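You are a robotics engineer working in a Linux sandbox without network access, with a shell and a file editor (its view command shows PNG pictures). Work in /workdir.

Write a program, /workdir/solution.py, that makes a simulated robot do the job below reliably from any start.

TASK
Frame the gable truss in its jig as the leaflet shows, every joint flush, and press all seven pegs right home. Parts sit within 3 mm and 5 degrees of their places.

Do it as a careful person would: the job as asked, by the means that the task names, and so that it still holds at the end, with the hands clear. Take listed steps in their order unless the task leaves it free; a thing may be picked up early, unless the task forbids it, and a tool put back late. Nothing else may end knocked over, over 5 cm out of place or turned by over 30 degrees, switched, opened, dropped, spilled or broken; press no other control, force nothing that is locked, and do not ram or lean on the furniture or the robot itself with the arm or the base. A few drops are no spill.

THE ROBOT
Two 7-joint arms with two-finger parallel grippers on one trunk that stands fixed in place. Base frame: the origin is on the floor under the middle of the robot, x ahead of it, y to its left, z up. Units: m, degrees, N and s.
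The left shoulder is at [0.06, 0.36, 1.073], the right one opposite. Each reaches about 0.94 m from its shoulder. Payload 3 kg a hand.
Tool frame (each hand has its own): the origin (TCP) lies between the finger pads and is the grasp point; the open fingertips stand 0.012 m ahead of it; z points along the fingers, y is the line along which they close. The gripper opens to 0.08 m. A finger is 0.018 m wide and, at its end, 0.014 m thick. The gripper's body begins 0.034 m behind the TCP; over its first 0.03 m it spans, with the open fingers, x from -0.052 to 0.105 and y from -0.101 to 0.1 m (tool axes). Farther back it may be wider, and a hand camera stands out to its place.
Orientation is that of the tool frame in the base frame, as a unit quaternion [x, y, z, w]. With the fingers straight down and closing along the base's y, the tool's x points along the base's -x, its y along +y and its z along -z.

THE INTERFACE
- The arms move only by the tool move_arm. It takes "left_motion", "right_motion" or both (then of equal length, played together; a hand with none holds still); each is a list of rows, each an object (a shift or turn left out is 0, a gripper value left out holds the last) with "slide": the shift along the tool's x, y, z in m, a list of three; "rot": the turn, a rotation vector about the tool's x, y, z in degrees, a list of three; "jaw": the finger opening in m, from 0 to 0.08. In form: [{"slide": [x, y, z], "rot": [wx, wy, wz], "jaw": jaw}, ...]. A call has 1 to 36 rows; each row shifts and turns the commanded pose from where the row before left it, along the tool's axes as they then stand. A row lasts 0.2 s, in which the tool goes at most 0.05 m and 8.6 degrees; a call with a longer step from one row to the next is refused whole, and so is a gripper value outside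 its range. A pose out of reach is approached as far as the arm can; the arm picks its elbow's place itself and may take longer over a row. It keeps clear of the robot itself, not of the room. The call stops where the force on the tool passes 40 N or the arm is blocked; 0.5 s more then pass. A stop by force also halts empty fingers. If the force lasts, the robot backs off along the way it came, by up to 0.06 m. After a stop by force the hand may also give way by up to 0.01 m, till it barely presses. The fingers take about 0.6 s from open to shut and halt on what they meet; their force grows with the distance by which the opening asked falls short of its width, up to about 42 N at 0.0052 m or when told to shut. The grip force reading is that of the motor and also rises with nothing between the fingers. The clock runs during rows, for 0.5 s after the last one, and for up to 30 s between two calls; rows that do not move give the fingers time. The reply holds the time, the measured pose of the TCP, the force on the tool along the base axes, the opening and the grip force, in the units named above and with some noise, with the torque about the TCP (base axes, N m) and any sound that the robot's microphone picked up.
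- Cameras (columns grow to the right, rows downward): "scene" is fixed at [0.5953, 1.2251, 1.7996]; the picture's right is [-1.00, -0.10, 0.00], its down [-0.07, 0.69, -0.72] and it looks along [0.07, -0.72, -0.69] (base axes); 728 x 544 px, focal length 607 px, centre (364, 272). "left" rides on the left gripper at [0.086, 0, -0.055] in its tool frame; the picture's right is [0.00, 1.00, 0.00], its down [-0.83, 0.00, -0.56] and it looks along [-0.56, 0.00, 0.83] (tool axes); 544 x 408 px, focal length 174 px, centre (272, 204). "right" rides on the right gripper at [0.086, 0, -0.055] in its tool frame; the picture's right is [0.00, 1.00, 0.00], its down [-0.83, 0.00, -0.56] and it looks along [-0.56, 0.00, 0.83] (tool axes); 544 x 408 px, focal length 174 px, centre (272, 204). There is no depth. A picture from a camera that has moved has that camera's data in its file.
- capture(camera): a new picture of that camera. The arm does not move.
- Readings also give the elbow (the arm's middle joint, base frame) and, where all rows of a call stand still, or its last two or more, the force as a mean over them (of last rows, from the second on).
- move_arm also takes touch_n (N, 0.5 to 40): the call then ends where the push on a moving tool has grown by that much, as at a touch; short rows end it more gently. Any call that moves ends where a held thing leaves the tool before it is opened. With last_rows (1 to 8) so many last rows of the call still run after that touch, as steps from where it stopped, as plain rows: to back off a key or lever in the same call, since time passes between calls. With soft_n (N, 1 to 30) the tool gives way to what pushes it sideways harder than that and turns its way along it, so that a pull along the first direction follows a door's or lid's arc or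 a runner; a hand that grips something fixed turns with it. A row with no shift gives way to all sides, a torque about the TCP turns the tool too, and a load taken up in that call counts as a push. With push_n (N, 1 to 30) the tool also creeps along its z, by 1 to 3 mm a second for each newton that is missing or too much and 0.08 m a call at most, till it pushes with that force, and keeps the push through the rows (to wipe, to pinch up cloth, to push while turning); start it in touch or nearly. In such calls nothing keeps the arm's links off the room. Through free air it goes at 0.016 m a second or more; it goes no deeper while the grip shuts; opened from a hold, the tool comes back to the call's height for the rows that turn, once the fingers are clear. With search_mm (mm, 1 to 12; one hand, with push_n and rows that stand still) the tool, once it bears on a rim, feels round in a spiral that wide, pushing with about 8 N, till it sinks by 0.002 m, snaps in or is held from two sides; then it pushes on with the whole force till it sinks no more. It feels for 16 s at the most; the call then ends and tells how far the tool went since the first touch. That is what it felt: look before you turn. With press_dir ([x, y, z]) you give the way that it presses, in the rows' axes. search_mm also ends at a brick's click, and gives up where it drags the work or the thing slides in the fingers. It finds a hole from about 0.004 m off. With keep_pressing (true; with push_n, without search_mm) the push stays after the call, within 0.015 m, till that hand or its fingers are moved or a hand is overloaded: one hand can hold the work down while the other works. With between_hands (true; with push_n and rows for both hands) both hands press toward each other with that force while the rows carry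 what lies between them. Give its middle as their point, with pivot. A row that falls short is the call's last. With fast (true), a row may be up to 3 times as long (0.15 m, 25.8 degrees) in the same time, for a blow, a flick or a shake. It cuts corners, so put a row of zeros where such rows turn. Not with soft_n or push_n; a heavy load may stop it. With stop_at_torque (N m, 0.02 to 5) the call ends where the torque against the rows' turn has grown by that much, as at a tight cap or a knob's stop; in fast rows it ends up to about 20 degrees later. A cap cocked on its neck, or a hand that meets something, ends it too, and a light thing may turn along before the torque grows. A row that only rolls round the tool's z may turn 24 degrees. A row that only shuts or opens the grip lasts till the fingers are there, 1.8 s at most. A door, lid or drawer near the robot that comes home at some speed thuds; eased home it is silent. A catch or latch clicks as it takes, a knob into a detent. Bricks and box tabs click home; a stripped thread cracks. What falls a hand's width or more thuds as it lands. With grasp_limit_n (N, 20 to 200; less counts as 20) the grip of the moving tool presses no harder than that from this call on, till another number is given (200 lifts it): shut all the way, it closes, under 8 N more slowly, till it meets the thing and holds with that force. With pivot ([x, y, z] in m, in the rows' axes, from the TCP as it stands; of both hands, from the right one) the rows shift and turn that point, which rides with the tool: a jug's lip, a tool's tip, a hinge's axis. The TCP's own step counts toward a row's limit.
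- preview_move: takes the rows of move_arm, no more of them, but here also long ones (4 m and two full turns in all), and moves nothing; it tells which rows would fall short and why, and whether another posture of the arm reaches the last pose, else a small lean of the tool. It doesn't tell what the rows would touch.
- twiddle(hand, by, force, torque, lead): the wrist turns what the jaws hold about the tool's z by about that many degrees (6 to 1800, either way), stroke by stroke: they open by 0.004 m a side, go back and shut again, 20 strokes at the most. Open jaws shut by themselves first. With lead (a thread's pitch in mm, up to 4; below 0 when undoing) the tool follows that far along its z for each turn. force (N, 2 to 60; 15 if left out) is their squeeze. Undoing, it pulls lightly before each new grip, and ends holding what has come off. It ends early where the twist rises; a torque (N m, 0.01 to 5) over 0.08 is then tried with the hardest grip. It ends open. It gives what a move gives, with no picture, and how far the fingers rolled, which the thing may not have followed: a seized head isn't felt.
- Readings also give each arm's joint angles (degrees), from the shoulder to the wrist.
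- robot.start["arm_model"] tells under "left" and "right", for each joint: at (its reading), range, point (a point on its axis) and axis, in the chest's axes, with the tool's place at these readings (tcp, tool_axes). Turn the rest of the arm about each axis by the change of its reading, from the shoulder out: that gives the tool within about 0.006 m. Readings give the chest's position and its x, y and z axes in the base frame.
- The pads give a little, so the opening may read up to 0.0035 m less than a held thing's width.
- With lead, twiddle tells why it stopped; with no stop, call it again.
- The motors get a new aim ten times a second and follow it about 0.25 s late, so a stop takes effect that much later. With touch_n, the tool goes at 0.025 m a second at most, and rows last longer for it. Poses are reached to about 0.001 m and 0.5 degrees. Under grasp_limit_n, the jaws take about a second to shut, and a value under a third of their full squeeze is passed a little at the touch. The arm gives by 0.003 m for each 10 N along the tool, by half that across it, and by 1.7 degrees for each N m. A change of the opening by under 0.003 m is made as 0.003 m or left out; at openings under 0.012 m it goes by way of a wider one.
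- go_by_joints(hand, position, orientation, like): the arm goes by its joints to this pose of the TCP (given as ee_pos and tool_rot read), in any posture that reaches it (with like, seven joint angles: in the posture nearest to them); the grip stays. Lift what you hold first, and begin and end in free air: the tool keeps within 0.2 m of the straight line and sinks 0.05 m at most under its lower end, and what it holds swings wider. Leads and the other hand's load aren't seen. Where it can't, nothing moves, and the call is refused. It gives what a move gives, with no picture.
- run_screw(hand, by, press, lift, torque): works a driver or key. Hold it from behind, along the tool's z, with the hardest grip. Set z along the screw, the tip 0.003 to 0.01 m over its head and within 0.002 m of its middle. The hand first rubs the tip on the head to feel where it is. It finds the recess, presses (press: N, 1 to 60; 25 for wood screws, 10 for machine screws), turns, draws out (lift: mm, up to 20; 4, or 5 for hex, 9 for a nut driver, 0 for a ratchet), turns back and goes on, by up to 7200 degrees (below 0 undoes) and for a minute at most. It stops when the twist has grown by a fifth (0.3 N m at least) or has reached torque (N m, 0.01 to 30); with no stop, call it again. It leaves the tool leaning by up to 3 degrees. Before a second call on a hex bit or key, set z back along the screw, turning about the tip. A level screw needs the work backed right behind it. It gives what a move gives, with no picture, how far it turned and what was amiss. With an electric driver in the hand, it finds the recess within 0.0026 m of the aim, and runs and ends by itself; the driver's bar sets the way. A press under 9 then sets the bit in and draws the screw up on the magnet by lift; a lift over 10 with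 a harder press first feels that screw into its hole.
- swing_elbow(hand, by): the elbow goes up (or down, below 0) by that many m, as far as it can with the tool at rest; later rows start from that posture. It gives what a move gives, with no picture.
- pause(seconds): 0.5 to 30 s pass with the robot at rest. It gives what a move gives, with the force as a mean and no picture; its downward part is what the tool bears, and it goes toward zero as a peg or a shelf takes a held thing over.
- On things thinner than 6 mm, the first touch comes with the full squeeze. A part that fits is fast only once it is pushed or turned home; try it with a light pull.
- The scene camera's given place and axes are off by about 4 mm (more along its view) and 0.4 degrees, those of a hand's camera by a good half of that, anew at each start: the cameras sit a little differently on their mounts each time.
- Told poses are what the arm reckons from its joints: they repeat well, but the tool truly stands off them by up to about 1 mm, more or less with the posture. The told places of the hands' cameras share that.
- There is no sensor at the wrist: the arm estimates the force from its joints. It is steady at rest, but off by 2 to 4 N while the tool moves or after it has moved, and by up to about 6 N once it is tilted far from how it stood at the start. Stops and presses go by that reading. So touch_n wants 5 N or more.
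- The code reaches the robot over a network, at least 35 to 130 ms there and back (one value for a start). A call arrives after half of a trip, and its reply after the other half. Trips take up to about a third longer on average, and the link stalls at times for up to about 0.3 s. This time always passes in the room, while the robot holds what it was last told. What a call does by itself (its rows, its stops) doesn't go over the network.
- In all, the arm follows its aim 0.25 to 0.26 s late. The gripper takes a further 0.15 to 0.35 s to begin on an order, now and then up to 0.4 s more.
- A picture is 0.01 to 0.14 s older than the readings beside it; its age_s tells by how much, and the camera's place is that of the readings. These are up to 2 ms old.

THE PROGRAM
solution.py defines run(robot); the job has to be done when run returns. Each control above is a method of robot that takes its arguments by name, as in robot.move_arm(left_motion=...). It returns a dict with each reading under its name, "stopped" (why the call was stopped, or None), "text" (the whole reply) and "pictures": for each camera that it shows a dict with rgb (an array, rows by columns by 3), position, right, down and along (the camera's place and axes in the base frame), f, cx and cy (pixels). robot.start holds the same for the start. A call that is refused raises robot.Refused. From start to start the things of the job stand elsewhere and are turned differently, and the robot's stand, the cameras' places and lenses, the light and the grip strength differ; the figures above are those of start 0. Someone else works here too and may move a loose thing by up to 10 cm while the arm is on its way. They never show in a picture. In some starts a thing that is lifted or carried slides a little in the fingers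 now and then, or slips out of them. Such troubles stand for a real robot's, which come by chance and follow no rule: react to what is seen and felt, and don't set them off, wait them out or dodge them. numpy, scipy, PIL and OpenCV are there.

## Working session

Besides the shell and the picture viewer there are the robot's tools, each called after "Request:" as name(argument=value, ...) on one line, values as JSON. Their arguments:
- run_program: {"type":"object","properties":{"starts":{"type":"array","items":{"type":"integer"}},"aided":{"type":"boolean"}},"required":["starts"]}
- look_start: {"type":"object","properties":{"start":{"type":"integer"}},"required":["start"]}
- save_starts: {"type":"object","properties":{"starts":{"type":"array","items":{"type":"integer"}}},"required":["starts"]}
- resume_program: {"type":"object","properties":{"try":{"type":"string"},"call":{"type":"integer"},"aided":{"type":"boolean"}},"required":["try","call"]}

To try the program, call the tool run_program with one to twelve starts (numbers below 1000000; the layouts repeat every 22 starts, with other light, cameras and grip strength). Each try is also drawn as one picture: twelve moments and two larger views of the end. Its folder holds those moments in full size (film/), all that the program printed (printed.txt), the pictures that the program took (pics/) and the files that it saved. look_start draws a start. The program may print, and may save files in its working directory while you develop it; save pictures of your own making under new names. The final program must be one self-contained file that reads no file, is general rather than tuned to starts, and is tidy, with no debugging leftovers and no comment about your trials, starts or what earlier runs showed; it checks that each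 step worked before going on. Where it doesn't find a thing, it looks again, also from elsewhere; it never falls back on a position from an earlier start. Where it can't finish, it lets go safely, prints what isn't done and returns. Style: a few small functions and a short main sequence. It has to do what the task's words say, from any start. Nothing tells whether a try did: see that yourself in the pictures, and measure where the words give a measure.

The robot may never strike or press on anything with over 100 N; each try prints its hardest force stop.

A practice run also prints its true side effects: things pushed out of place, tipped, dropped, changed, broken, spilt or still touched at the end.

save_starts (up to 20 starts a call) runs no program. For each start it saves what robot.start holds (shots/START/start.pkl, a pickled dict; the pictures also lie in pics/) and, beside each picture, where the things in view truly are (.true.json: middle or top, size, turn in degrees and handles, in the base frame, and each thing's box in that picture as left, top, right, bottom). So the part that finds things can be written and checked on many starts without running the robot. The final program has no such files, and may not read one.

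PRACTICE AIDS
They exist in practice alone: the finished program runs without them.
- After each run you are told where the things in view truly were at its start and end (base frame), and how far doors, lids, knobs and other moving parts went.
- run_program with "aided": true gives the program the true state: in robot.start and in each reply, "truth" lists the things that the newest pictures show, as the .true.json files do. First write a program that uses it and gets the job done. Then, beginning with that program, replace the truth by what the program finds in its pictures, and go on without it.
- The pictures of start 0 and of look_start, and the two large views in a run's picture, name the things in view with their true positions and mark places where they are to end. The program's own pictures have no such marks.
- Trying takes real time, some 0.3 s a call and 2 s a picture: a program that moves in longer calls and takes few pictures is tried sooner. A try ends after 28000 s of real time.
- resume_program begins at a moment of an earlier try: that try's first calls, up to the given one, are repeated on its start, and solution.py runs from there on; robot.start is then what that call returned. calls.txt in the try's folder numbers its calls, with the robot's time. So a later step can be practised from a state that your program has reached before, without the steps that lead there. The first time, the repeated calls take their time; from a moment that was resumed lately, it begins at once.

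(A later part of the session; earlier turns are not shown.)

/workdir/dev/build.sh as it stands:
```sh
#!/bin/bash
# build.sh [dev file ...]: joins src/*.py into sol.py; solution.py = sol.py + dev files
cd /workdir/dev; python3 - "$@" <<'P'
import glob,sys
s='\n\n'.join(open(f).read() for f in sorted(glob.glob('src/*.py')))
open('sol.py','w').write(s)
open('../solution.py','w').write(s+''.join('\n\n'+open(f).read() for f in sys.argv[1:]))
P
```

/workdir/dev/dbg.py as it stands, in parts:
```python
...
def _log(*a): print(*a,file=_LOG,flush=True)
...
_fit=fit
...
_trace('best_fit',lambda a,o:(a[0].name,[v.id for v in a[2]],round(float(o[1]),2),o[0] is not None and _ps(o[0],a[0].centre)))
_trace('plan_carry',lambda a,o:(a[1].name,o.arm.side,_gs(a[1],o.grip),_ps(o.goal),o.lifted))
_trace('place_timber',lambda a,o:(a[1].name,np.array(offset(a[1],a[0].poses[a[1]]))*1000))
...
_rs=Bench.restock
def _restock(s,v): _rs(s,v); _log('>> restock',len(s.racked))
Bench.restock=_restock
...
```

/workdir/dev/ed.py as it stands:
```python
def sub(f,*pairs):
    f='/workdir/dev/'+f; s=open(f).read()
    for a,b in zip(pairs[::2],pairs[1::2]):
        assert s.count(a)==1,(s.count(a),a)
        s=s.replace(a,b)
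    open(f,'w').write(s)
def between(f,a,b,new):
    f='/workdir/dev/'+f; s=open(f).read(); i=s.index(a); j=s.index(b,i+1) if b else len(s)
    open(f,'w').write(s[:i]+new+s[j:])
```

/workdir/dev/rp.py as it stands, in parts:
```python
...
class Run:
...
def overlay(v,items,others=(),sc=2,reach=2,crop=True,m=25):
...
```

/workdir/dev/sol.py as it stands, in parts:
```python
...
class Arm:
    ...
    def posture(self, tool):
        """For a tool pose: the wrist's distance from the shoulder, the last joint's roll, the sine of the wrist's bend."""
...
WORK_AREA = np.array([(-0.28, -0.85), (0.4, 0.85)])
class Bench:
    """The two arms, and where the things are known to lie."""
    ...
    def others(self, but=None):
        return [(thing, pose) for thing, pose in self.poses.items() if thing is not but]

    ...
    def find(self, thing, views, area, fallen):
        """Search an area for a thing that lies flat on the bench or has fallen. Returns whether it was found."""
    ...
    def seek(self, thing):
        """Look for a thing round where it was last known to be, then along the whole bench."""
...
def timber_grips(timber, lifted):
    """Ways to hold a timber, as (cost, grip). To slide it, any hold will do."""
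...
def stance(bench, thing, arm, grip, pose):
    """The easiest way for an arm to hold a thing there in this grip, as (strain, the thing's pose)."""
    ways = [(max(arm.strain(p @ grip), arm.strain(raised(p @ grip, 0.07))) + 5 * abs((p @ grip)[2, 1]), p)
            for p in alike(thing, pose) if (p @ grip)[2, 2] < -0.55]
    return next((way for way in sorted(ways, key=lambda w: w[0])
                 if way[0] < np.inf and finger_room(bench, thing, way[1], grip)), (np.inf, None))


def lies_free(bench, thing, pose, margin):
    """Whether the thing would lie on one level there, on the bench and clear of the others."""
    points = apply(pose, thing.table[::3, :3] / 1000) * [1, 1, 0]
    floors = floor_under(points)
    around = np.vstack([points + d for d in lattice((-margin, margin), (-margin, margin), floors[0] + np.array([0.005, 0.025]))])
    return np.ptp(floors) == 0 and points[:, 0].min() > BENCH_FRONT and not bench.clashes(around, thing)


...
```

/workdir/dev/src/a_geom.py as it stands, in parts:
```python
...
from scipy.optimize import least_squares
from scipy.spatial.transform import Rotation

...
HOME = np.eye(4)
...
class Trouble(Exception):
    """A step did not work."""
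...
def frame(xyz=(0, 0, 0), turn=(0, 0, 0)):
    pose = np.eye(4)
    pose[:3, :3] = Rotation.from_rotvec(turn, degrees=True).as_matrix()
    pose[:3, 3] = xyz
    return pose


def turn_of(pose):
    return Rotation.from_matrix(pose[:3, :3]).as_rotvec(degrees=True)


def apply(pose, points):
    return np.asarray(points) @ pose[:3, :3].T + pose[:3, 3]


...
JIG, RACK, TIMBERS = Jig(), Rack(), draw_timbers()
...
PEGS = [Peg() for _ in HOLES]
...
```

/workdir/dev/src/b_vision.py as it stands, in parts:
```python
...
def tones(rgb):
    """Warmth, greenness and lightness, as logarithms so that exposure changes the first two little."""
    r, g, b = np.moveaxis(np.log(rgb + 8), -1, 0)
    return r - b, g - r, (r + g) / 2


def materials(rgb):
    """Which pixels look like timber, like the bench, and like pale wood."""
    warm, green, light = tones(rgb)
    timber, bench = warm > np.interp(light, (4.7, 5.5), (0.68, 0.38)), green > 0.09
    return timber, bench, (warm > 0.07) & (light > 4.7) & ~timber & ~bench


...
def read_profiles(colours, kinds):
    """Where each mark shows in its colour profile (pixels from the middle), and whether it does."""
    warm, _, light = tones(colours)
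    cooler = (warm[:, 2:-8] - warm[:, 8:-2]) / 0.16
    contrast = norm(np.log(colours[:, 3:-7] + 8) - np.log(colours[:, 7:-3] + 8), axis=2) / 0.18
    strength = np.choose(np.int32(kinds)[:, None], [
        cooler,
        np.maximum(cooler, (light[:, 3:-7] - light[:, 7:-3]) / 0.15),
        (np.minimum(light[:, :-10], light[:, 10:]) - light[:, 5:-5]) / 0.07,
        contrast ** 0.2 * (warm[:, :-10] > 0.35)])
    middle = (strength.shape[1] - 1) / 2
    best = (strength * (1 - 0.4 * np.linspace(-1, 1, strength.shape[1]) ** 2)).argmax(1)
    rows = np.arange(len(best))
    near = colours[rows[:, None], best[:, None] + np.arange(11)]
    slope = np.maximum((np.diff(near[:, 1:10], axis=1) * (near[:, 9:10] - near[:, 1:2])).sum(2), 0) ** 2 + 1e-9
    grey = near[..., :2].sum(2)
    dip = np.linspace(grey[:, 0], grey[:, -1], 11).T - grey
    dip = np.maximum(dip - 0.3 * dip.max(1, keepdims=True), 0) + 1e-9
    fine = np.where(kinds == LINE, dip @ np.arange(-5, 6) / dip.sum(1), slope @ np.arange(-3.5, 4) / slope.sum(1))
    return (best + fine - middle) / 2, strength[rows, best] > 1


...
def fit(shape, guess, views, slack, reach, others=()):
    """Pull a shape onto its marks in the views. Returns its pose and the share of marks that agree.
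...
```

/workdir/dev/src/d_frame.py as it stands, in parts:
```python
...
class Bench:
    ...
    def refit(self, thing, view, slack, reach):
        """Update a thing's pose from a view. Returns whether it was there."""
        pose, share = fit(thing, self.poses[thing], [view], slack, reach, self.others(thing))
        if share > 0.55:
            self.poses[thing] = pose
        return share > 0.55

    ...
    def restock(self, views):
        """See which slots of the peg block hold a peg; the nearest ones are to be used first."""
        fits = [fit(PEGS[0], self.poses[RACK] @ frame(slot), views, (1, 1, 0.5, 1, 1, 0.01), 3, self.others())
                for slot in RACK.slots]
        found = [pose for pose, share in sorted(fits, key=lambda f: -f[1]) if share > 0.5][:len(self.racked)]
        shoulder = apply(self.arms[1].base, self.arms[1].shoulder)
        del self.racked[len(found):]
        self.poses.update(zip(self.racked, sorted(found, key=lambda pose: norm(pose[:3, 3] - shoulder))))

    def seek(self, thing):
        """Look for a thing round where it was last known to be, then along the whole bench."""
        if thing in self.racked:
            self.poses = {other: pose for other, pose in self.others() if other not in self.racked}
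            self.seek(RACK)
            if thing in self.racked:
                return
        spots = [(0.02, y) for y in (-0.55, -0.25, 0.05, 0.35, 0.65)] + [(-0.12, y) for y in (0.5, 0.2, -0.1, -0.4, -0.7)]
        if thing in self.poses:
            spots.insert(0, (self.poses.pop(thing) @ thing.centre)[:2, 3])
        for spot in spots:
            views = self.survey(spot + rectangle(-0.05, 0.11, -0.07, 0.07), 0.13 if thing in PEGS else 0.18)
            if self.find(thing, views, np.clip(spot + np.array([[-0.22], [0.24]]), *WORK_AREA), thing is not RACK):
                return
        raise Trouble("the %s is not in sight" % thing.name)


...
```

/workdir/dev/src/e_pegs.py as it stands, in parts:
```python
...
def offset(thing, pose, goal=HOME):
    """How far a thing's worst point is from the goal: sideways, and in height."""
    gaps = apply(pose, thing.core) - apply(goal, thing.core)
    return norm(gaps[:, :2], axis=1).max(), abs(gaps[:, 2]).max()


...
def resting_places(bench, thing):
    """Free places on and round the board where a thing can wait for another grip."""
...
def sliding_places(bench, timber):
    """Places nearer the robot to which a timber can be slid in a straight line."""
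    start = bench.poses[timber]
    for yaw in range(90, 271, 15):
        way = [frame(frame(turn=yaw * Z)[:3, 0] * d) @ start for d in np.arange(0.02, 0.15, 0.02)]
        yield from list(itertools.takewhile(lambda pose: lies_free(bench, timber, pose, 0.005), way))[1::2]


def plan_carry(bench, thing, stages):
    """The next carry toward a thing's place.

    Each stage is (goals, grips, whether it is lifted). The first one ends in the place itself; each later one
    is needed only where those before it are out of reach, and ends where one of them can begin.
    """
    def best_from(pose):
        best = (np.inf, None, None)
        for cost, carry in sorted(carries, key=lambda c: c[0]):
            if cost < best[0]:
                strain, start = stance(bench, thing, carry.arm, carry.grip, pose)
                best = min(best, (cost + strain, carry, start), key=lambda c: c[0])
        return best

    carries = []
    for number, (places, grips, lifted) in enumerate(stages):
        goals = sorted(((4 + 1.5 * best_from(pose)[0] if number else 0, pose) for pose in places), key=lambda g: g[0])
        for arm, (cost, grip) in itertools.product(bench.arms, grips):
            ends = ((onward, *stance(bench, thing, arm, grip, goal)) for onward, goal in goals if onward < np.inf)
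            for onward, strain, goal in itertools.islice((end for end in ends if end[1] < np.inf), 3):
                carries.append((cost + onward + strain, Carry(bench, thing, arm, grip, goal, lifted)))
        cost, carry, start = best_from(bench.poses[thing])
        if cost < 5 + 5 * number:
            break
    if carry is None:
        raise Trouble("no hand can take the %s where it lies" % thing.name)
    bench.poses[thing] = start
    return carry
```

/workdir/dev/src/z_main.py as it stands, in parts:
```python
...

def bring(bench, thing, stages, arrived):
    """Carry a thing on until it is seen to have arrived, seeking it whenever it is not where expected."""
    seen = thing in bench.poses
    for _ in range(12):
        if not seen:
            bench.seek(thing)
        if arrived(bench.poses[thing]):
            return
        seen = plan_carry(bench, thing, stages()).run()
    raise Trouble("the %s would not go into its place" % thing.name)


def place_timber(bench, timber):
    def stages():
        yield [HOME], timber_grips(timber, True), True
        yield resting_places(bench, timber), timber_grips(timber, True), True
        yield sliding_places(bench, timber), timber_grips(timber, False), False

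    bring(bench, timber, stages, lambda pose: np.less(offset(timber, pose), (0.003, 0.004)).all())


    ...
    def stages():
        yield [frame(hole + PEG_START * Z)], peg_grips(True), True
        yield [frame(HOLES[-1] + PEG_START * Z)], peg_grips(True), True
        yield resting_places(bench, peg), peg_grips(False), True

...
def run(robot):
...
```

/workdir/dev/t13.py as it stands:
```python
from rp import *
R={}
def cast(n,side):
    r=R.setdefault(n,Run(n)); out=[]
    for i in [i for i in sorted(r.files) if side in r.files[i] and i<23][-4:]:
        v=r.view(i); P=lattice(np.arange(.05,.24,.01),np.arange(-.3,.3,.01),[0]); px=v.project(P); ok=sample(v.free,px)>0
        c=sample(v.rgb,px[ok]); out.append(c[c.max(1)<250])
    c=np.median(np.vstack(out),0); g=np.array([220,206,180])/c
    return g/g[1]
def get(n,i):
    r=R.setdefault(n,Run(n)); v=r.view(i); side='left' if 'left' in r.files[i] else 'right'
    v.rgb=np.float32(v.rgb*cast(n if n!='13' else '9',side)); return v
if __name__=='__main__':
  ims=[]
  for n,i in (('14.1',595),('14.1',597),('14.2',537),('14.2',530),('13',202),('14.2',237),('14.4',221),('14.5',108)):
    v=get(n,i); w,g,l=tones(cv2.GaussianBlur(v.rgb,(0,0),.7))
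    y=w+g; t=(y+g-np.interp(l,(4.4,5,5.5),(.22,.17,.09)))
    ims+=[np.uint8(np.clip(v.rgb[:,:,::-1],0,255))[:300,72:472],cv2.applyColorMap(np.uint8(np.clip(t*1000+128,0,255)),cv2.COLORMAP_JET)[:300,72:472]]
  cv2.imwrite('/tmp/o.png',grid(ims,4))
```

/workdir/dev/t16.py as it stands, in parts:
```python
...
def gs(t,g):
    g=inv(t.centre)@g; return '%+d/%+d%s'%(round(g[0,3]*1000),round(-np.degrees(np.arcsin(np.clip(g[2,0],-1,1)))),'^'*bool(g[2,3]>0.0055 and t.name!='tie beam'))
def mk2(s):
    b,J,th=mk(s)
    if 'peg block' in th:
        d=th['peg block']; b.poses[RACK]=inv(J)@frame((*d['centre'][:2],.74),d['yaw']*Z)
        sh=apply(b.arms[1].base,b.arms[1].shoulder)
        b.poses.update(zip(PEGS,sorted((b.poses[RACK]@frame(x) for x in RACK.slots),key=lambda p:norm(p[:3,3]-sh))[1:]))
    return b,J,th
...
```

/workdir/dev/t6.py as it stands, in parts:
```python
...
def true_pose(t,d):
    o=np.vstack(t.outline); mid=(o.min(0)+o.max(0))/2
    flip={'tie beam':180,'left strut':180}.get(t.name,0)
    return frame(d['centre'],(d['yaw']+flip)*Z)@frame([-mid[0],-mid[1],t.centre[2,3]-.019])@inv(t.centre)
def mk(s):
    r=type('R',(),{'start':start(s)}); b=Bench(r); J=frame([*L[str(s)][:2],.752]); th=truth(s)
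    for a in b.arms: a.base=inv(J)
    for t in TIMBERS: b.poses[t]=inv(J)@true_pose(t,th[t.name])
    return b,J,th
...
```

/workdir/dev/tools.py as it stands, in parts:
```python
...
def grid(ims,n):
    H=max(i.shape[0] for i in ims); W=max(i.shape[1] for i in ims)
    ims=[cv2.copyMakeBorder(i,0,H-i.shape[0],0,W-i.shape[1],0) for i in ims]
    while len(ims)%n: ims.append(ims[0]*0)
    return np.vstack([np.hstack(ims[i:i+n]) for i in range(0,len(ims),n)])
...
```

View /tmp/o.png

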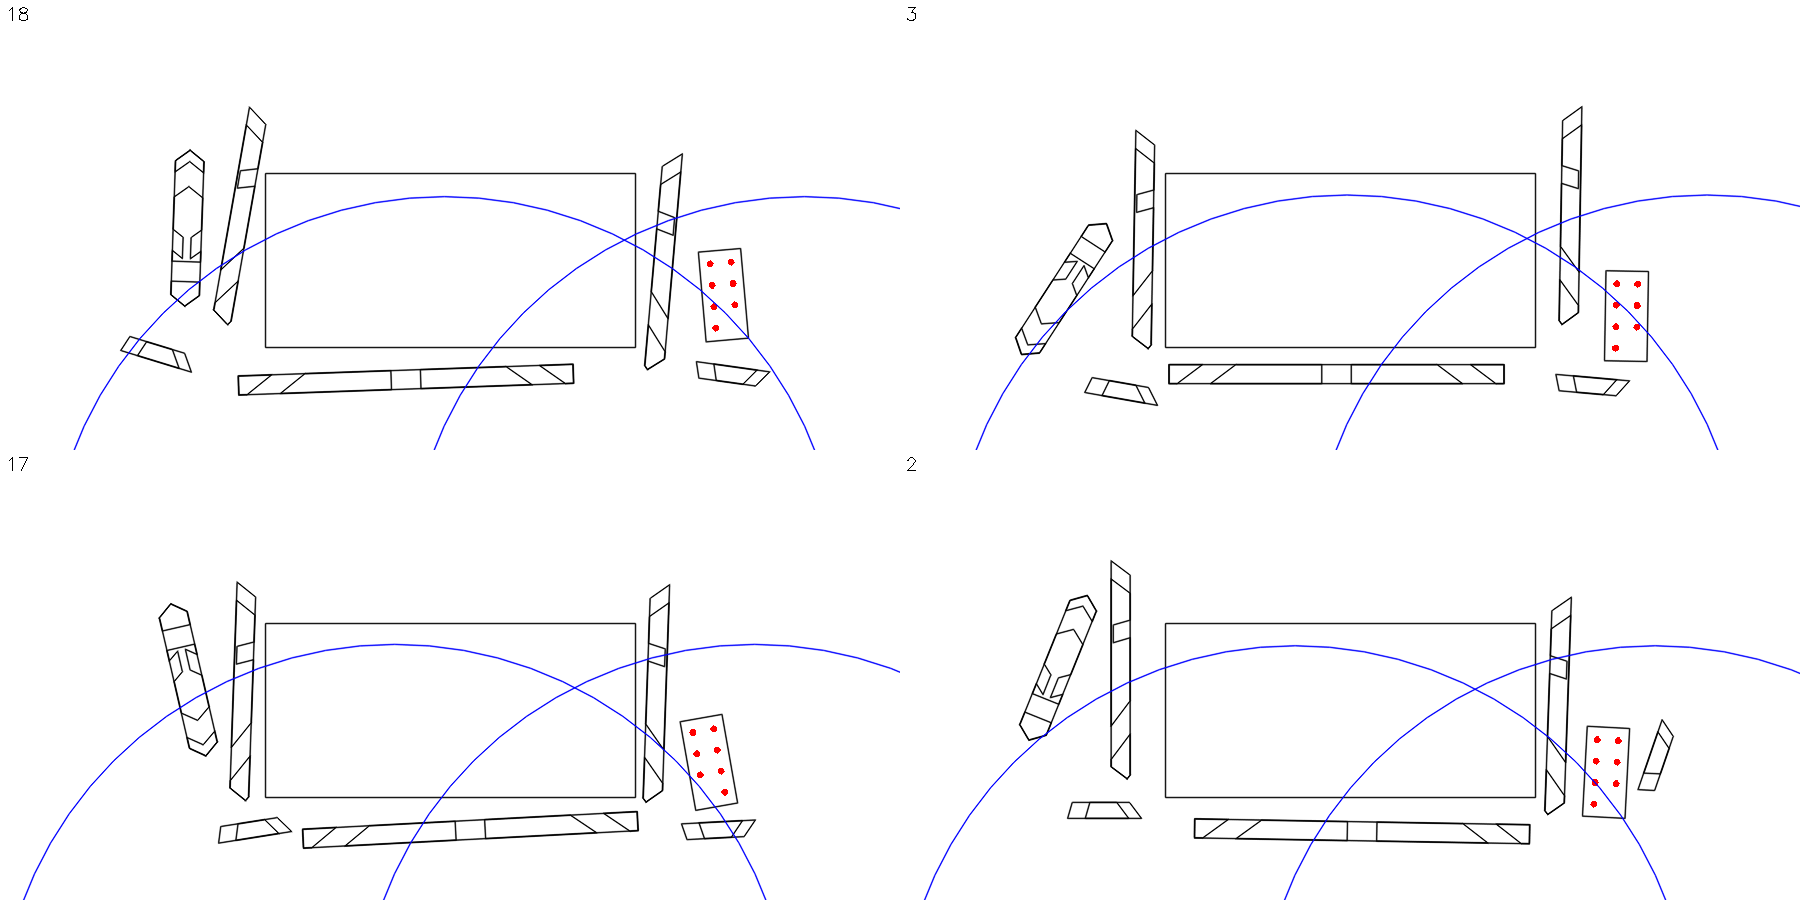

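```bash
cd /workdir/dev; cat > /tmp/d.py <<'E'
import sys; sys.path.insert(0,'/workdir/dev')
from t16 import *
b,J,th=mk2(18); t=TIMBERS[1]; b.poses[TIMBERS[0]]=HOME
a=b.arms[0]
for c,g in timber_grips(t,False):
    s=stance(b,t,a,g,b.poses[t])[0]
    if s<np.inf: print('slide grip',gs(t,g),round(c,1),round(s,1))
start=b.poses[t]
for yaw in range(90,271,10):
    way=[frame(frame(turn=yaw*Z)[:3,0]*d)@start for d in np.arange(.01,.25,.01)]
    w=list(itertools.takewhile(lambda p:lies_free(b,t,p,.005),way))
    if w: print(yaw,len(w),min((round(stance(b,t,a,g,w[-1])[0]+c,1),round(a.posture(w[-1]@g)[0],3),gs(t,g)) for c,g in timber_grips(t,True)))
print([gs(t,g) for c,g in timber_grips(t,True)])
E
python3 /tmp/d.py
```

```text
slide grip -130/+0 10.1 1.9
slide grip -130/+6 2.7 1.8
slide grip -130/+6 10.7 0.8
slide grip -130/+12 3.3 0.2
slide grip -130/+12 11.3 0.8
slide grip -130/+12 11.3 3.9
slide grip -130/+18 3.9 0.2
slide grip -130/+18 11.9 1.4
slide grip -130/+24 4.5 0.2
slide grip -130/+24 12.5 0.8
slide grip -130/+30 5.1 0.7
slide grip -130/+30 13.1 0.8
slide grip -130/+0^ 11.3 1.8
slide grip -130/+6^ 3.9 1.6
slide grip -130/+6^ 11.9 0.8
slide grip -130/+12^ 4.5 0.2
slide grip -130/+12^ 12.5 0.8
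slide grip -130/+12^ 12.5 3.6
slide grip -130/+18^ 5.1 0.2
slide grip -130/+18^ 13.1 1.0
slide grip -130/+18^ 13.1 1.3
slide grip -130/+24^ 5.7 0.2
slide grip -130/+24^ 13.7 1.9
slide grip -130/+24^ 13.7 0.8
slide grip -130/+30^ 6.3 0.7
slide grip -130/+30^ 14.3 0.8
slide grip -96/+12 10.4 1.8
slide grip -96/+18 3.0 1.7
slide grip -96/+24 3.6 0.3
slide grip -96/+24 11.6 4.0
slide grip -96/+30 4.2 0.2
slide grip -96/+30 12.2 1.8
slide grip -96/+6^ 11.0 4.6
slide grip -96/+12^ 11.6 1.6
slide grip -96/+18^ 4.2 1.5
slide grip -96/+18^ 12.2 0.8
slide grip -96/+24^ 4.8 0.2
slide grip -96/+24^ 12.8 1.3
slide grip -96/+24^ 12.8 3.7
slide grip -96/+30^ 5.4 0.2
slide grip -96/+30^ 13.4 1.6
slide grip -66/+18^ 11.5 4.0
90 24 (inf, np.float64(0.926), '+0/-24^')
100 24 (inf, np.float64(0.896), '+0/-24^')
110 24 (inf, np.float64(0.863), '+0/-24^')
120 11 (inf, np.float64(0.785), '+0/-24^')
130 10 (inf, np.float64(0.765), '+0/-24^')
140 9 (inf, np.float64(0.749), '+0/-24^')
150 8 (inf, np.float64(0.737), '+0/-24^')
160 8 (inf, np.float64(0.724), '+0/-24^')
170 8 (inf, np.float64(0.713), '+0/-24^')
180 8 (inf, np.float64(0.703), '+0/-24^')
190 10 (np.float64(6.5), np.float64(0.712), '+15/+12^')
200 6 (inf, np.float64(0.708), '+0/-24^')
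210 4 (inf, np.float64(0.725), '+0/-24^')
220 3 (inf, np.float64(0.735), '+0/-24^')
230 3 (inf, np.float64(0.735), '+0/-24^')
240 2 (inf, np.float64(0.746), '+0/-24^')
250 2 (inf, np.float64(0.748), '+0/-24^')
260 2 (inf, np.float64(0.75), '+0/-24^')
270 2 (inf, np.float64(0.752), '+0/-24^')
['+0/-24', '+0/-18', '+0/-12', '+0/-6', '+0/+0', '+0/+6', '+0/+12', '+0/-24', '+0/-18', '+0/-12', '+0/-6', '+0/+0', '+0/+6', '+0/+12', '+0/-24^', '+0/-18^', '+0/-12^', '+0/-6^', '+0/+0^', '+0/+6^', '+0/+12^', '+0/-24^', '+0/-18^', '+0/-12^', '+0/-6^', '+0/+0^', '+0/+6^', '+0/+12^', '+15/-24', '+15/-18', '+15/-12', '+15/-6', '+15/+0', '+15/+6', '+15/+12', '+15/-24', '+15/-18', '+15/-12', '+15/-6', '+15/+0', '+15/+6', '+15/+12', '+15/-24^', '+15/-18^', '+15/-12^', '+15/-6^', '+15/+0^', '+15/+6^', '+15/+12^', '+15/-24^', '+15/-18^', '+15/-12^', '+15/-6^', '+15/+0^', '+15/+6^', '+15/+12^', '+30/-24', '+30/-18', '+30/-12', '+30/-6', '+30/+0', '+30/+6', '+30/+12', '+30/-24', '+30/-18', '+30/-12', '+30/-6', '+30/+0', '+30/+6', '+30/+12', '+30/-24^', '+30/-18^', '+30/-12^', '+30/-6^', '+30/+0^', '+30/+6^', '+30/+12^', '+30/-24^', '+30/-18^', '+30/-12^', '+30/-6^', '+30/+0^', '+30/+6^', '+30/+12^']
```

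```bash
cd /workdir/dev; python3 - <<'E'
from ed import *
sub('src/e_pegs.py','''    if carry is None:
        raise Trouble("no hand can take the %s where it lies" % thing.name)
    bench.poses[thing] = start
    return carry''','''    if carry:
        bench.poses[thing] = start
    return carry''','''"""The next carry toward a thing's place.
''','''"""The next carry toward a thing's place, or None.
''','np.arange(0.02, 0.15, 0.02)','np.arange(0.02, 0.21, 0.02)')
sub('src/z_main.py','''def bring(bench''','''def in_place(timber, pose):
    return np.less(offset(timber, pose), (0.003, 0.004)).all()


def make_room(bench, thing):
    """Lay aside a loose timber that keeps the hands from a thing."""
    def gap(timber, pose):
        return cdist(apply(pose, timber.core), apply(bench.poses[thing], thing.core)).min()

    for timber, pose in sorted(bench.others(thing), key=lambda other: gap(*other)):
        if timber in TIMBERS and not in_place(timber, pose) and gap(timber, pose) < 0.12:
            places = (place for place in resting_places(bench, timber) if gap(timber, place) > 0.15)
            carry = plan_carry(bench, timber, [(places, timber_grips(timber, True), True)])
            if carry:
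                return carry.run() or bench.seek(timber)
    raise Trouble("no hand can take the %s where it lies" % thing.name)


def bring(bench''','''        seen = plan_carry(bench, thing, stages()).run()
''','''        carry = plan_carry(bench, thing, stages())
        if carry:
            seen = carry.run()
        else:
            make_room(bench, thing)
''','lambda pose: np.less(offset(timber, pose), (0.003, 0.004)).all())','lambda pose: in_place(timber, pose))')
sub('src/a_geom.py','from scipy.spatial.transform','from scipy.spatial.distance import cdist\nfrom scipy.spatial.transform')
sub('dbg.py',"lambda a,o:(a[1].name,o.arm.side,","lambda a,o:o and (a[1].name,o.arm.side,")
E
./build.sh dbg.py; OMP_NUM_THREADS=1 python3 t16.py 18 12
cat > t18.py <<'E'
from t13 import *
import t6,time,sys
for n in sys.argv[1:]:
    r=R.setdefault(n,Run(n)); ids=[i for i in sorted(r.files) if i<45 and 'scene' not in r.files[i]]
    vs=[get(n,i) for i in ids]; vs=[v for v in vs if v.pose[2,3]>.22]
    print(n,[(v.id,np.round(v.pose[:3,3],2).tolist()) for v in vs])
    b0,J,th=t6.mk(int(n.split('.')[1])); b=Bench(b0.robot); b.arms=b0.arms; base=r.arms[0][0]
    for t in sorted(TIMBERS,key=lambda t:-len(t.core))+[RACK]:
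        t0=time.time(); ok=b.find(t,vs,WORK_AREA,False)
        if t is RACK: print('  rack',ok,ok and (inv(base)@b.poses[t])[:3,3]*1000,ok and turn_of(inv(base)@b.poses[t]),th.get('peg block'),len(b.racked),round(time.time()-t0,1))
        else: print('  ',t.name,ok,ok and np.array(offset(t,b.poses[t],base@t6.true_pose(t,th[t.name])))*1000,round(time.time()-t0,1))
E
export OMP_NUM_THREADS=1; (python3 t18.py 14.0 14.1 14.2 >/tmp/a.txt 2>&1 & python3 t18.py 14.3 14.4 14.5 >/tmp/b.txt 2>&1; wait); cut -c1-220 /tmp/a.txt /tmp/b.txt
```

```text
18 l | l-45/+12^ l-130/+12S l | l | l l | l | l+0/+6^ | l Pl| l+0/+12 Pl| l+0/+6 Pl| l+0/+24 Pl| l+0/+12 Pl| r l Pl| r Pl| 7.0 4.5
12 l | l-96/+12S l+0/+6 | l | l+0/-6 | l-90/+0S l | l-15/+6^ | l+0/+12 Pl| r l Pl| l+0/+24 Pl| r l Pl| r l Pl| r l Pl| r Pl| 14.7 9.8
14.0 [(3, [-0.07, -0.51, 0.26]), (5, [-0.06, -0.22, 0.27]), (14, [-0.06, 0.46, 0.27]), (16, [-0.03, 0.16, 0.26])]
   tie beam False False 1.3
   right rafter False False 1.0
   left rafter False False 1.0
   king post False False 1.0
   left strut False False 0.6
   right strut True [8. 2.] 0.6
  rack False False False {'name': 'peg block', 'centre': [0.748, -0.415, 0.754], 'size': [0.085, 0.18, 0.028], 'yaw': -127.0, 'tilt': 0, 'foot_top_z': [0.74, 0.768], 'box': [341, 120, 398, 157]} 7 0.7
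14.1 [(3, [-0.08, -0.51, 0.26]), (5, [-0.04, -0.21, 0.27]), (14, [-0.07, 0.46, 0.27]), (16, [-0.04, 0.13, 0.27]), (33, [-0.27, -0.03, 0.27]), (35, [-0.28, 0.08, 0.27])]
   tie beam True [2. 3.] 1.8
   right rafter True [431.   6.] 1.3
   left rafter True [9. 7.] 1.4
   king post False False 1.3
   left strut False False 0.8
   right strut True [3. 3.] 0.8
  rack False False False {'name': 'peg block', 'centre': [0.613, -0.245, 0.754], 'size': [0.085, 0.18, 0.028], 'yaw': -91.0, 'tilt': 0, 'foot_top_z': [0.74, 0.768], 'box': [403, 146, 472, 178]} 7 1.0
14.2 [(3, [-0.08, -0.51, 0.27]), (5, [-0.05, -0.23, 0.27]), (14, [-0.06, 0.46, 0.27]), (16, [-0.04, 0.09, 0.27])]
   tie beam True [3. 2.] 1.2
   right rafter True [435.   2.] 1.0
   left rafter True [4. 1.] 1.1
   king post True [4. 1.] 1.0
   left strut True [4. 0.] 0.7
   right strut True [3. 1.] 0.7
  rack False False False {'name': 'peg block', 'centre': [0.602, -0.262, 0.754], 'size': [0.085, 0.18, 0.028], 'yaw': -93.0, 'tilt': 0, 'foot_top_z': [0.74, 0.768], 'box': [464, 138, 541, 182]} 7 0.8
14.3 [(3, [-0.07, -0.52, 0.27]), (5, [-0.11, -0.29, 0.27]), (14, [-0.09, 0.43, 0.27]), (16, [-0.03, 0.01, 0.27])]
   tie beam True [2. 2.] 1.3
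   right rafter True [433.   2.] 1.1
   left rafter True [3. 2.] 1.0
   king post True [5. 6.] 1.0
   left strut True [2. 2.] 0.7
   right strut True [1. 2.] 0.7
  rack False False False {'name': 'peg block', 'centre': [0.613, -0.199, 0.754], 'size': [0.085, 0.18, 0.028], 'yaw': -91.0, 'tilt': 0, 'foot_top_z': [0.74, 0.768], 'box': [427, 115, 498, 157]} 7 0.8
14.4 [(3, [-0.07, -0.51, 0.27]), (5, [-0.04, -0.21, 0.27]), (14, [-0.07, 0.46, 0.27]), (16, [-0.04, 0.13, 0.27])]
   tie beam True [4. 2.] 1.2
   right rafter True [435.   2.] 1.1
   left rafter True [2. 1.] 1.1
   king post True [2. 1.] 1.1
   left strut True [1. 0.] 0.7
   right strut True [3. 1.] 0.7
  rack True [ 707. -373.  739.] [   0.    0. -126.] {'name': 'peg block', 'centre': [0.708, -0.371, 0.754], 'size': [0.085, 0.18, 0.028], 'yaw': -125.0, 'tilt': 0, 'foot_top_z': [0.74, 0.768], 'box': [464, 139, 513, 181]
14.5 [(3, [-0.07, -0.52, 0.26]), (5, [-0.05, -0.23, 0.27]), (14, [-0.06, 0.46, 0.27]), (16, [-0.03, 0.09, 0.27])]
   tie beam True [1. 1.] 1.3
   right rafter True [433.   1.] 1.1
   left rafter True [3. 2.] 1.0
   king post True [2. 1.] 1.1
   left strut True [2. 1.] 0.7
   right strut True [1. 0.] 0.7
  rack False False False {'name': 'peg block', 'centre': [0.733, -0.271, 0.754], 'size': [0.085, 0.18, 0.028], 'yaw': -87.0, 'tilt': 0, 'foot_top_z': [0.74, 0.768], 'box': [419, 107, 487, 172]} 7 0.8
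```

```bash
cd /workdir/dev; sed -i "s/flip={'tie beam':180,'left strut':180}/flip={'tie beam':180,'left strut':180,'right rafter':180}/" t6.py
cat > /tmp/d.py <<'E'
import sys; sys.path.insert(0,'/workdir/dev')
from t13 import *
import t6
ims=[]
for n in ('14.0','14.1','14.2','14.3'):
    v=get(n,3); r=R[n]; print(cast(n,'right'))
    b0,J,th=t6.mk(int(n.split('.')[1])); base=r.arms[1][0]; d=th['peg block']; p=base@frame((*d['centre'][:2],.74),d['yaw']*Z)
    q,sh=fit(RACK,p,[v],(15,10,1,.3,.3,5),7); print(n,sh,(q-p)[:3,3]*1000)
    t,bn,pale=materials(cv2.GaussianBlur(v.rgb,(0,0),.7))
    v.rgb=np.clip(v.rgb,0,255)
    ims+=[np.uint8(v.rgb[:,:,::-1]),np.uint8(np.dstack([pale,bn,t])*255),cv2.resize(overlay(v,[(RACK,q)],(),3),(408,408))]
cv2.imwrite('/tmp/o.png',grid(ims,3))
E
python3 /tmp/d.py
```

```text
[1. 1. 1.]
14.0 0.5286885245901639 [6. 6. 0.]
[1. 1. 1.]
14.1 0.31666666666666665 [-13.   1.  -0.]
[1. 1. 1.]
14.2 0.6181818181818182 [-1.  0.  1.]
[1. 1. 1.]
14.3 0.44052863436123346 [-1. -2.  0.]
```

View /tmp/o.png

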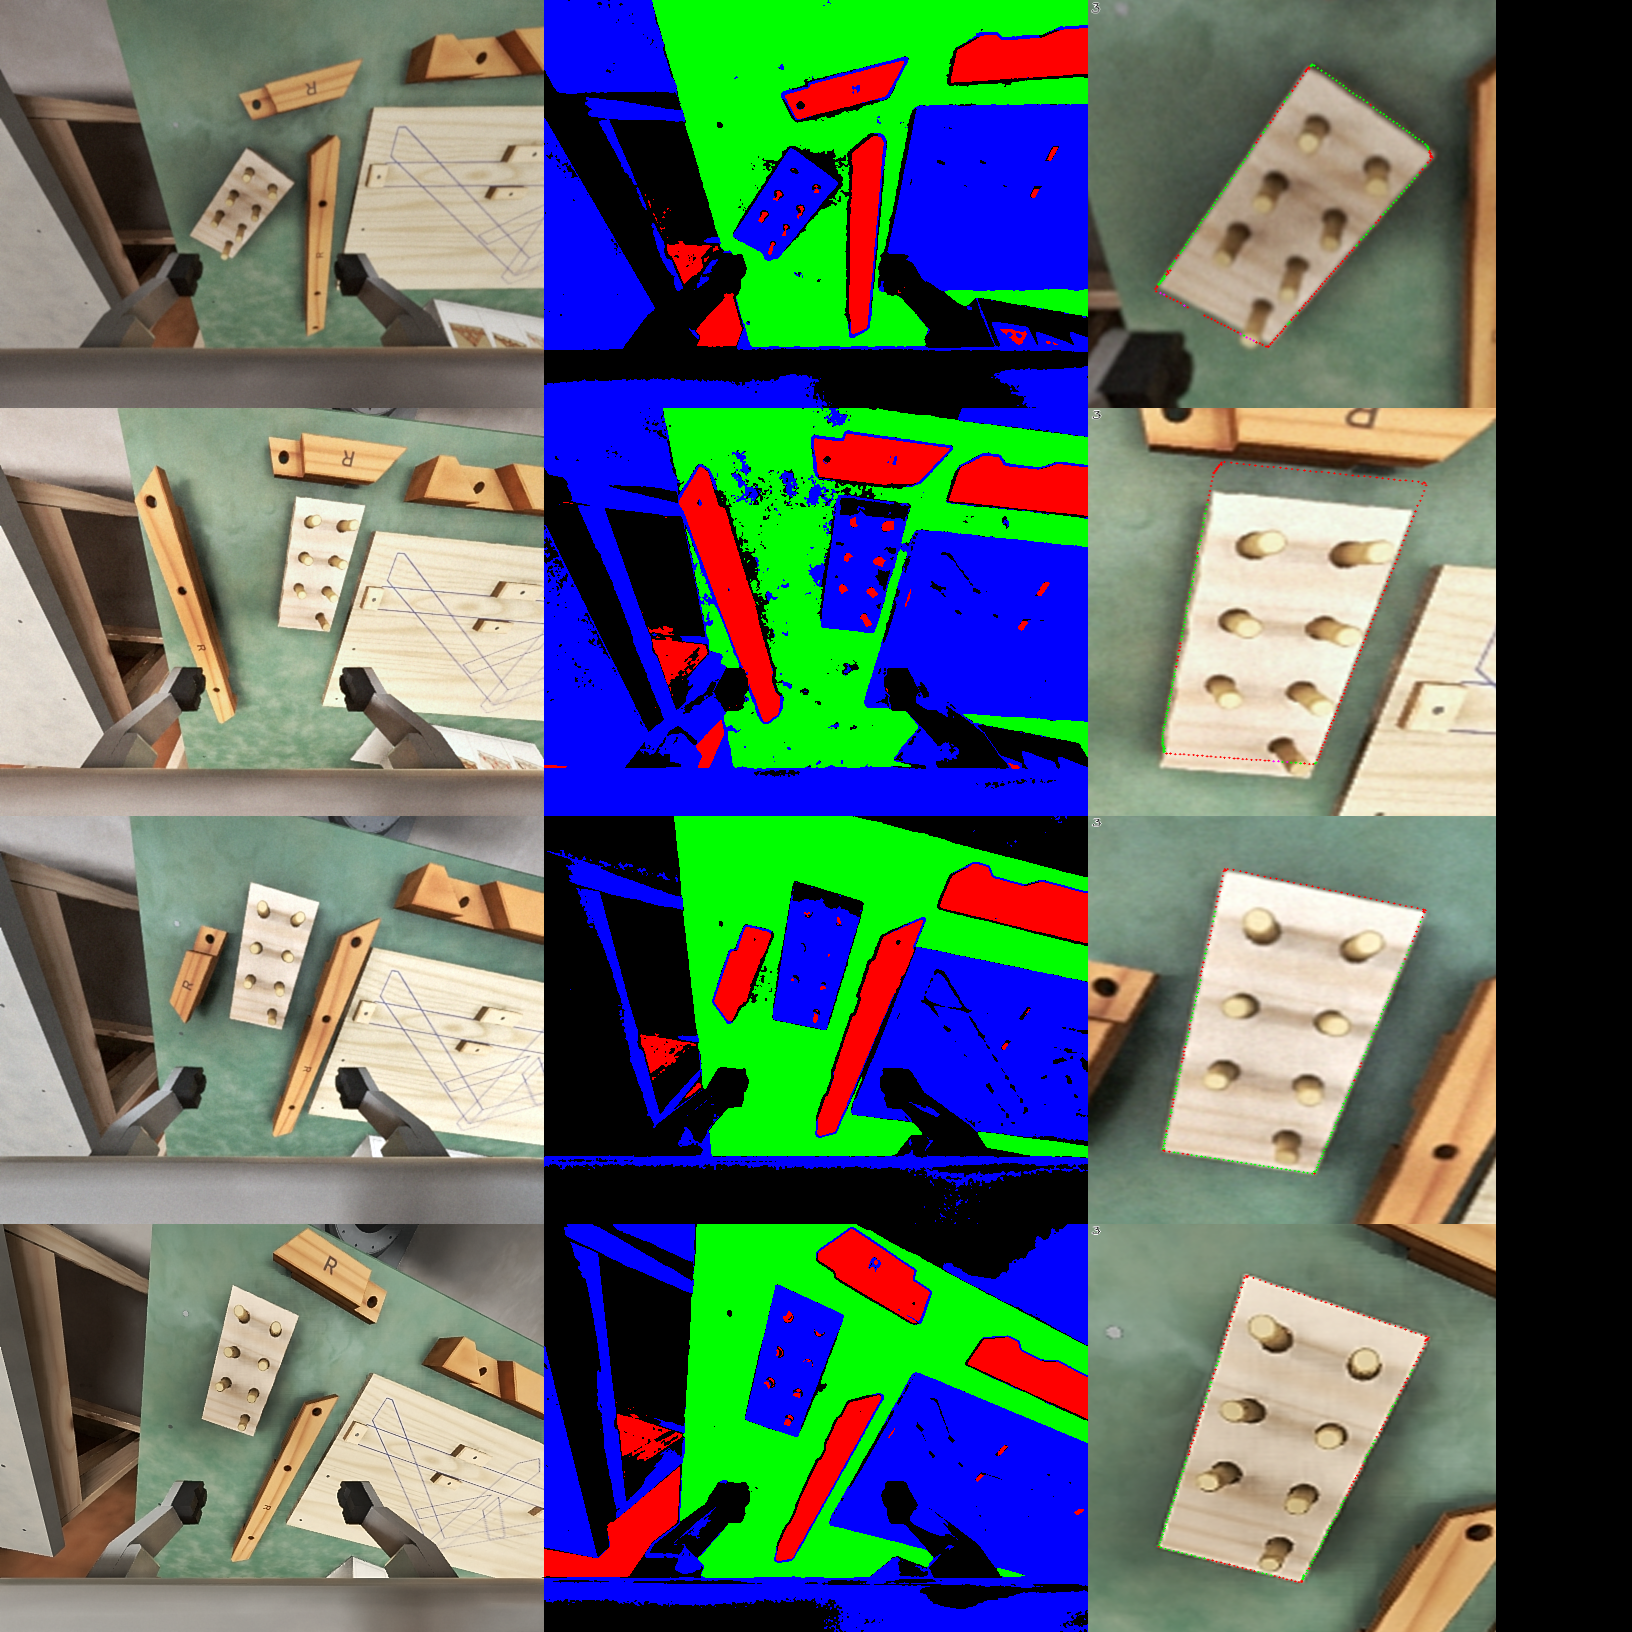

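```bash
cd /workdir/dev; python3 - <<'E'
from ed import *
sub('src/b_vision.py','''    warm, _, light = tones(colours)
    cooler = (warm[:, 2:-8] - warm[:, 8:-2]) / 0.16''','''    warm, green, light = tones(colours)
    cooler = np.maximum(warm[:, 2:-8] - warm[:, 8:-2], green[:, 8:-2] - green[:, 2:-8]) / 0.16''')
E
./build.sh dbg.py
export OMP_NUM_THREADS=1; (python3 t18.py 14.0 14.1 14.2 >/tmp/a.txt 2>&1 & python3 t18.py 14.3 14.4 14.5 >/tmp/b.txt 2>&1; wait); sed "s/'size.*'yaw'//; s/'tilt.*}//" /tmp/a.txt /tmp/b.txt | cut -c1-150 | grep -v "^14"
```

```text
   tie beam False False 1.3
   right rafter False False 1.0
   left rafter False False 1.0
   king post False False 1.0
   left strut False False 0.6
   right strut True [8. 2.] 0.6
  rack False False False {'name': 'peg block', 'centre': [0.748, -0.415, 0.754], : -127.0,  7 0.7
   tie beam True [2. 3.] 1.9
   right rafter True [5. 6.] 1.4
   left rafter True [9. 7.] 1.4
   king post False False 1.3
   left strut False False 0.8
   right strut True [3. 3.] 0.8
  rack False False False {'name': 'peg block', 'centre': [0.613, -0.245, 0.754], : -91.0,  7 1.0
   tie beam True [3. 2.] 1.2
   right rafter True [4. 1.] 1.0
   left rafter True [4. 1.] 1.0
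   king post True [4. 1.] 1.0
   left strut True [4. 0.] 0.6
   right strut True [3. 1.] 0.7
  rack True [ 600. -261.  740.] [ -0.   0. -94.] {'name': 'peg block', 'centre': [0.602, -0.262, 0.754], : -93.0,  2 0.9
   tie beam True [2. 2.] 1.3
   right rafter True [3. 1.] 1.1
   left rafter True [3. 2.] 1.1
   king post True [5. 6.] 1.0
   left strut True [2. 2.] 0.7
   right strut True [1. 2.] 0.7
  rack True [ 615. -199.  740.] [ -0.  -0. -91.] {'name': 'peg block', 'centre': [0.613, -0.199, 0.754], : -91.0,  7 1.0
   tie beam True [4. 2.] 1.4
   right rafter True [2. 1.] 1.1
   left rafter True [2. 1.] 1.1
   king post True [2. 1.] 1.0
   left strut True [1. 0.] 0.7
   right strut True [3. 1.] 0.7
  rack True [ 707. -373.  739.] [   0.    0. -126.] {'name': 'peg block', 'centre': [0.708, -0.371, 0.754], : -125.0,  7 1.0
   tie beam True [1. 1.] 1.2
   right rafter True [1. 0.] 1.0
   left rafter True [3. 2.] 0.9
   king post True [2. 1.] 1.0
   left strut True [2. 1.] 0.6
   right strut True [1. 0.] 0.7
  rack True [ 733. -272.  740.] [ 1.  0. 93.] {'name': 'peg block', 'centre': [0.733, -0.271, 0.754], : -87.0,  7 0.9
```

```bash
cd /workdir/dev; python3 - <<'E'
from ed import *
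sub('src/d_frame.py','''        found = [pose for pose, share in sorted(fits, key=lambda f: -f[1]) if share > 0.5][:len(self.racked)]
''','''        found = [pose for pose, _ in sorted(fits, key=lambda f: -f[1])[:len(self.racked)]]
''','''        del self.racked[len(found):]
''','','''            self.poses = {other: pose for other, pose in self.others() if other not in self.racked}
            self.seek(RACK)
            if thing in self.racked:
                return
''','''            slot = self.poses.get(thing, HOME)
            self.poses = {other: pose for other, pose in self.others() if other not in self.racked}
            self.seek(RACK)
            if norm((self.poses[thing] - slot)[:3, 3]) > 0.004:
                return
            self.racked.remove(thing)
''')
sub('dbg.py',"_log('>> restock',len(s.racked))","_log('>> restock',[round(float(_fit(PEGS[0],s.poses[RACK]@frame(x),v,(1,1,.5,1,1,.01),3,[(RACK,s.poses[RACK])])[1]),2) for x in RACK.slots])")
E
./build.sh dbg.py
cat > t19.py <<'E'
from t13 import *
import sys,sol
for n in sys.argv[1:]:
    r=R.setdefault(n,Run(n)); out=[]
    for k,f in enumerate(r.fits):
        if f[0] in('peg','stub'):
            sh,g,vs,slack,reach,oth,p=r.refit(k)
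            for v in vs: v.rgb*=cast(n,'left' if 'left' in r.files[v.id] else 'right')
            q,s=fit(sh,g,vs,slack,reach,oth); out.append('%d%s:%d'%(k,f[0][0],s*100))
    print(n,np.round(cast(n,'left')*100),np.round(cast(n,'right')*100),' '.join(out))
E
python3 t19.py 14.1 14.2 14.3 14.4 13
```

```text
14.1 [100. 100. 100.] [ 96. 100. 102.] 146s:72 149p:100 151s:58 153s:64 156p:100 158s:58 162s:60 165p:100 168p:97 171p:94 174p:57 177p:70 180p:72 183p:67 187s:58 190p:63 193p:100 196p:100 199p:100 202p:83 205p:83 208p:78 212s:62 215p:88 218p:98 221p:100 224p:98 227p:100 230p:92 233p:94 237s:58 240p:90 243p:90 246p:90 249p:100 252p:100 255p:100 258p:100 262s:65 265p:90 268p:100 271p:100 274p:96 277p:98 280p:96 283p:94 293s:41 297s:60
14.2 [104. 100.  99.] [ 99. 100. 104.] 120s:57 123p:100 125s:53 131s:45 134p:90 137p:100 140p:90 143p:61 146p:57 149p:71 152p:63 154s:41 162s:61 165p:83 168p:100 171p:100 174p:100 177p:83 180p:63 183p:61 185s:30 189s:61 192p:100 195p:30 198p:46 201p:26 204p:25 207p:35 210p:39 214s:62 217p:100 220p:97 223p:29 226p:21 228s:38 234s:51 237p:100 240p:42 243p:100 246p:100 249p:100 252p:97 255p:97 259s:52 262p:100 265p:97 268p:100 271p:100 274p:100 277p:100 280p:100 286s:32
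14.3 [102. 100.  97.] [103. 100.  96.] 126s:62 129p:100 131s:76 133s:65 136p:97 138s:89 144s:60 147p:90 149s:58 151s:58 154p:92 156s:78 166s:60 169p:97 171s:87 183s:59 186p:97 188s:97 190s:60 193p:100 195s:77
14.4 [ 99. 100.  99.] [101. 100.  98.] 110s:58 113p:100 115s:84 117s:89 120p:94 122s:87 140s:64 143p:100 145s:87 147s:84 150p:100 152s:97 168s:42 172s:61 192s:65 195p:100 197s:55 215s:44 219s:40 241s:27 245s:45 249s:48Traceback (most recent call last):
  File "/workdir/dev/t19.py", line 8, in <module>
    for v in vs: v.rgb*=cast(n,'left' if 'left' in r.files[v.id] else 'right')
                        ~~~~^^^^^^^^^^^^^^^^^^^^^^^^^^^^^^^^^^^^^^^^^^^^^^^^^^
  File "/workdir/dev/t13.py", line 8, in cast
    c=np.median(np.vstack(out),0); g=np.array([220,206,180])/c
                ~~~~~~~~~^^^^^
    return _nx.concatenate(arrs, 0, dtype=dtype, casting=casting)
           ~~~~~~~~~~~~~~~^^^^^^^^^^^^^^^^^^^^^^^^^^^^^^^^^^^^^^^
ValueError: need at least one array to concatenate
```

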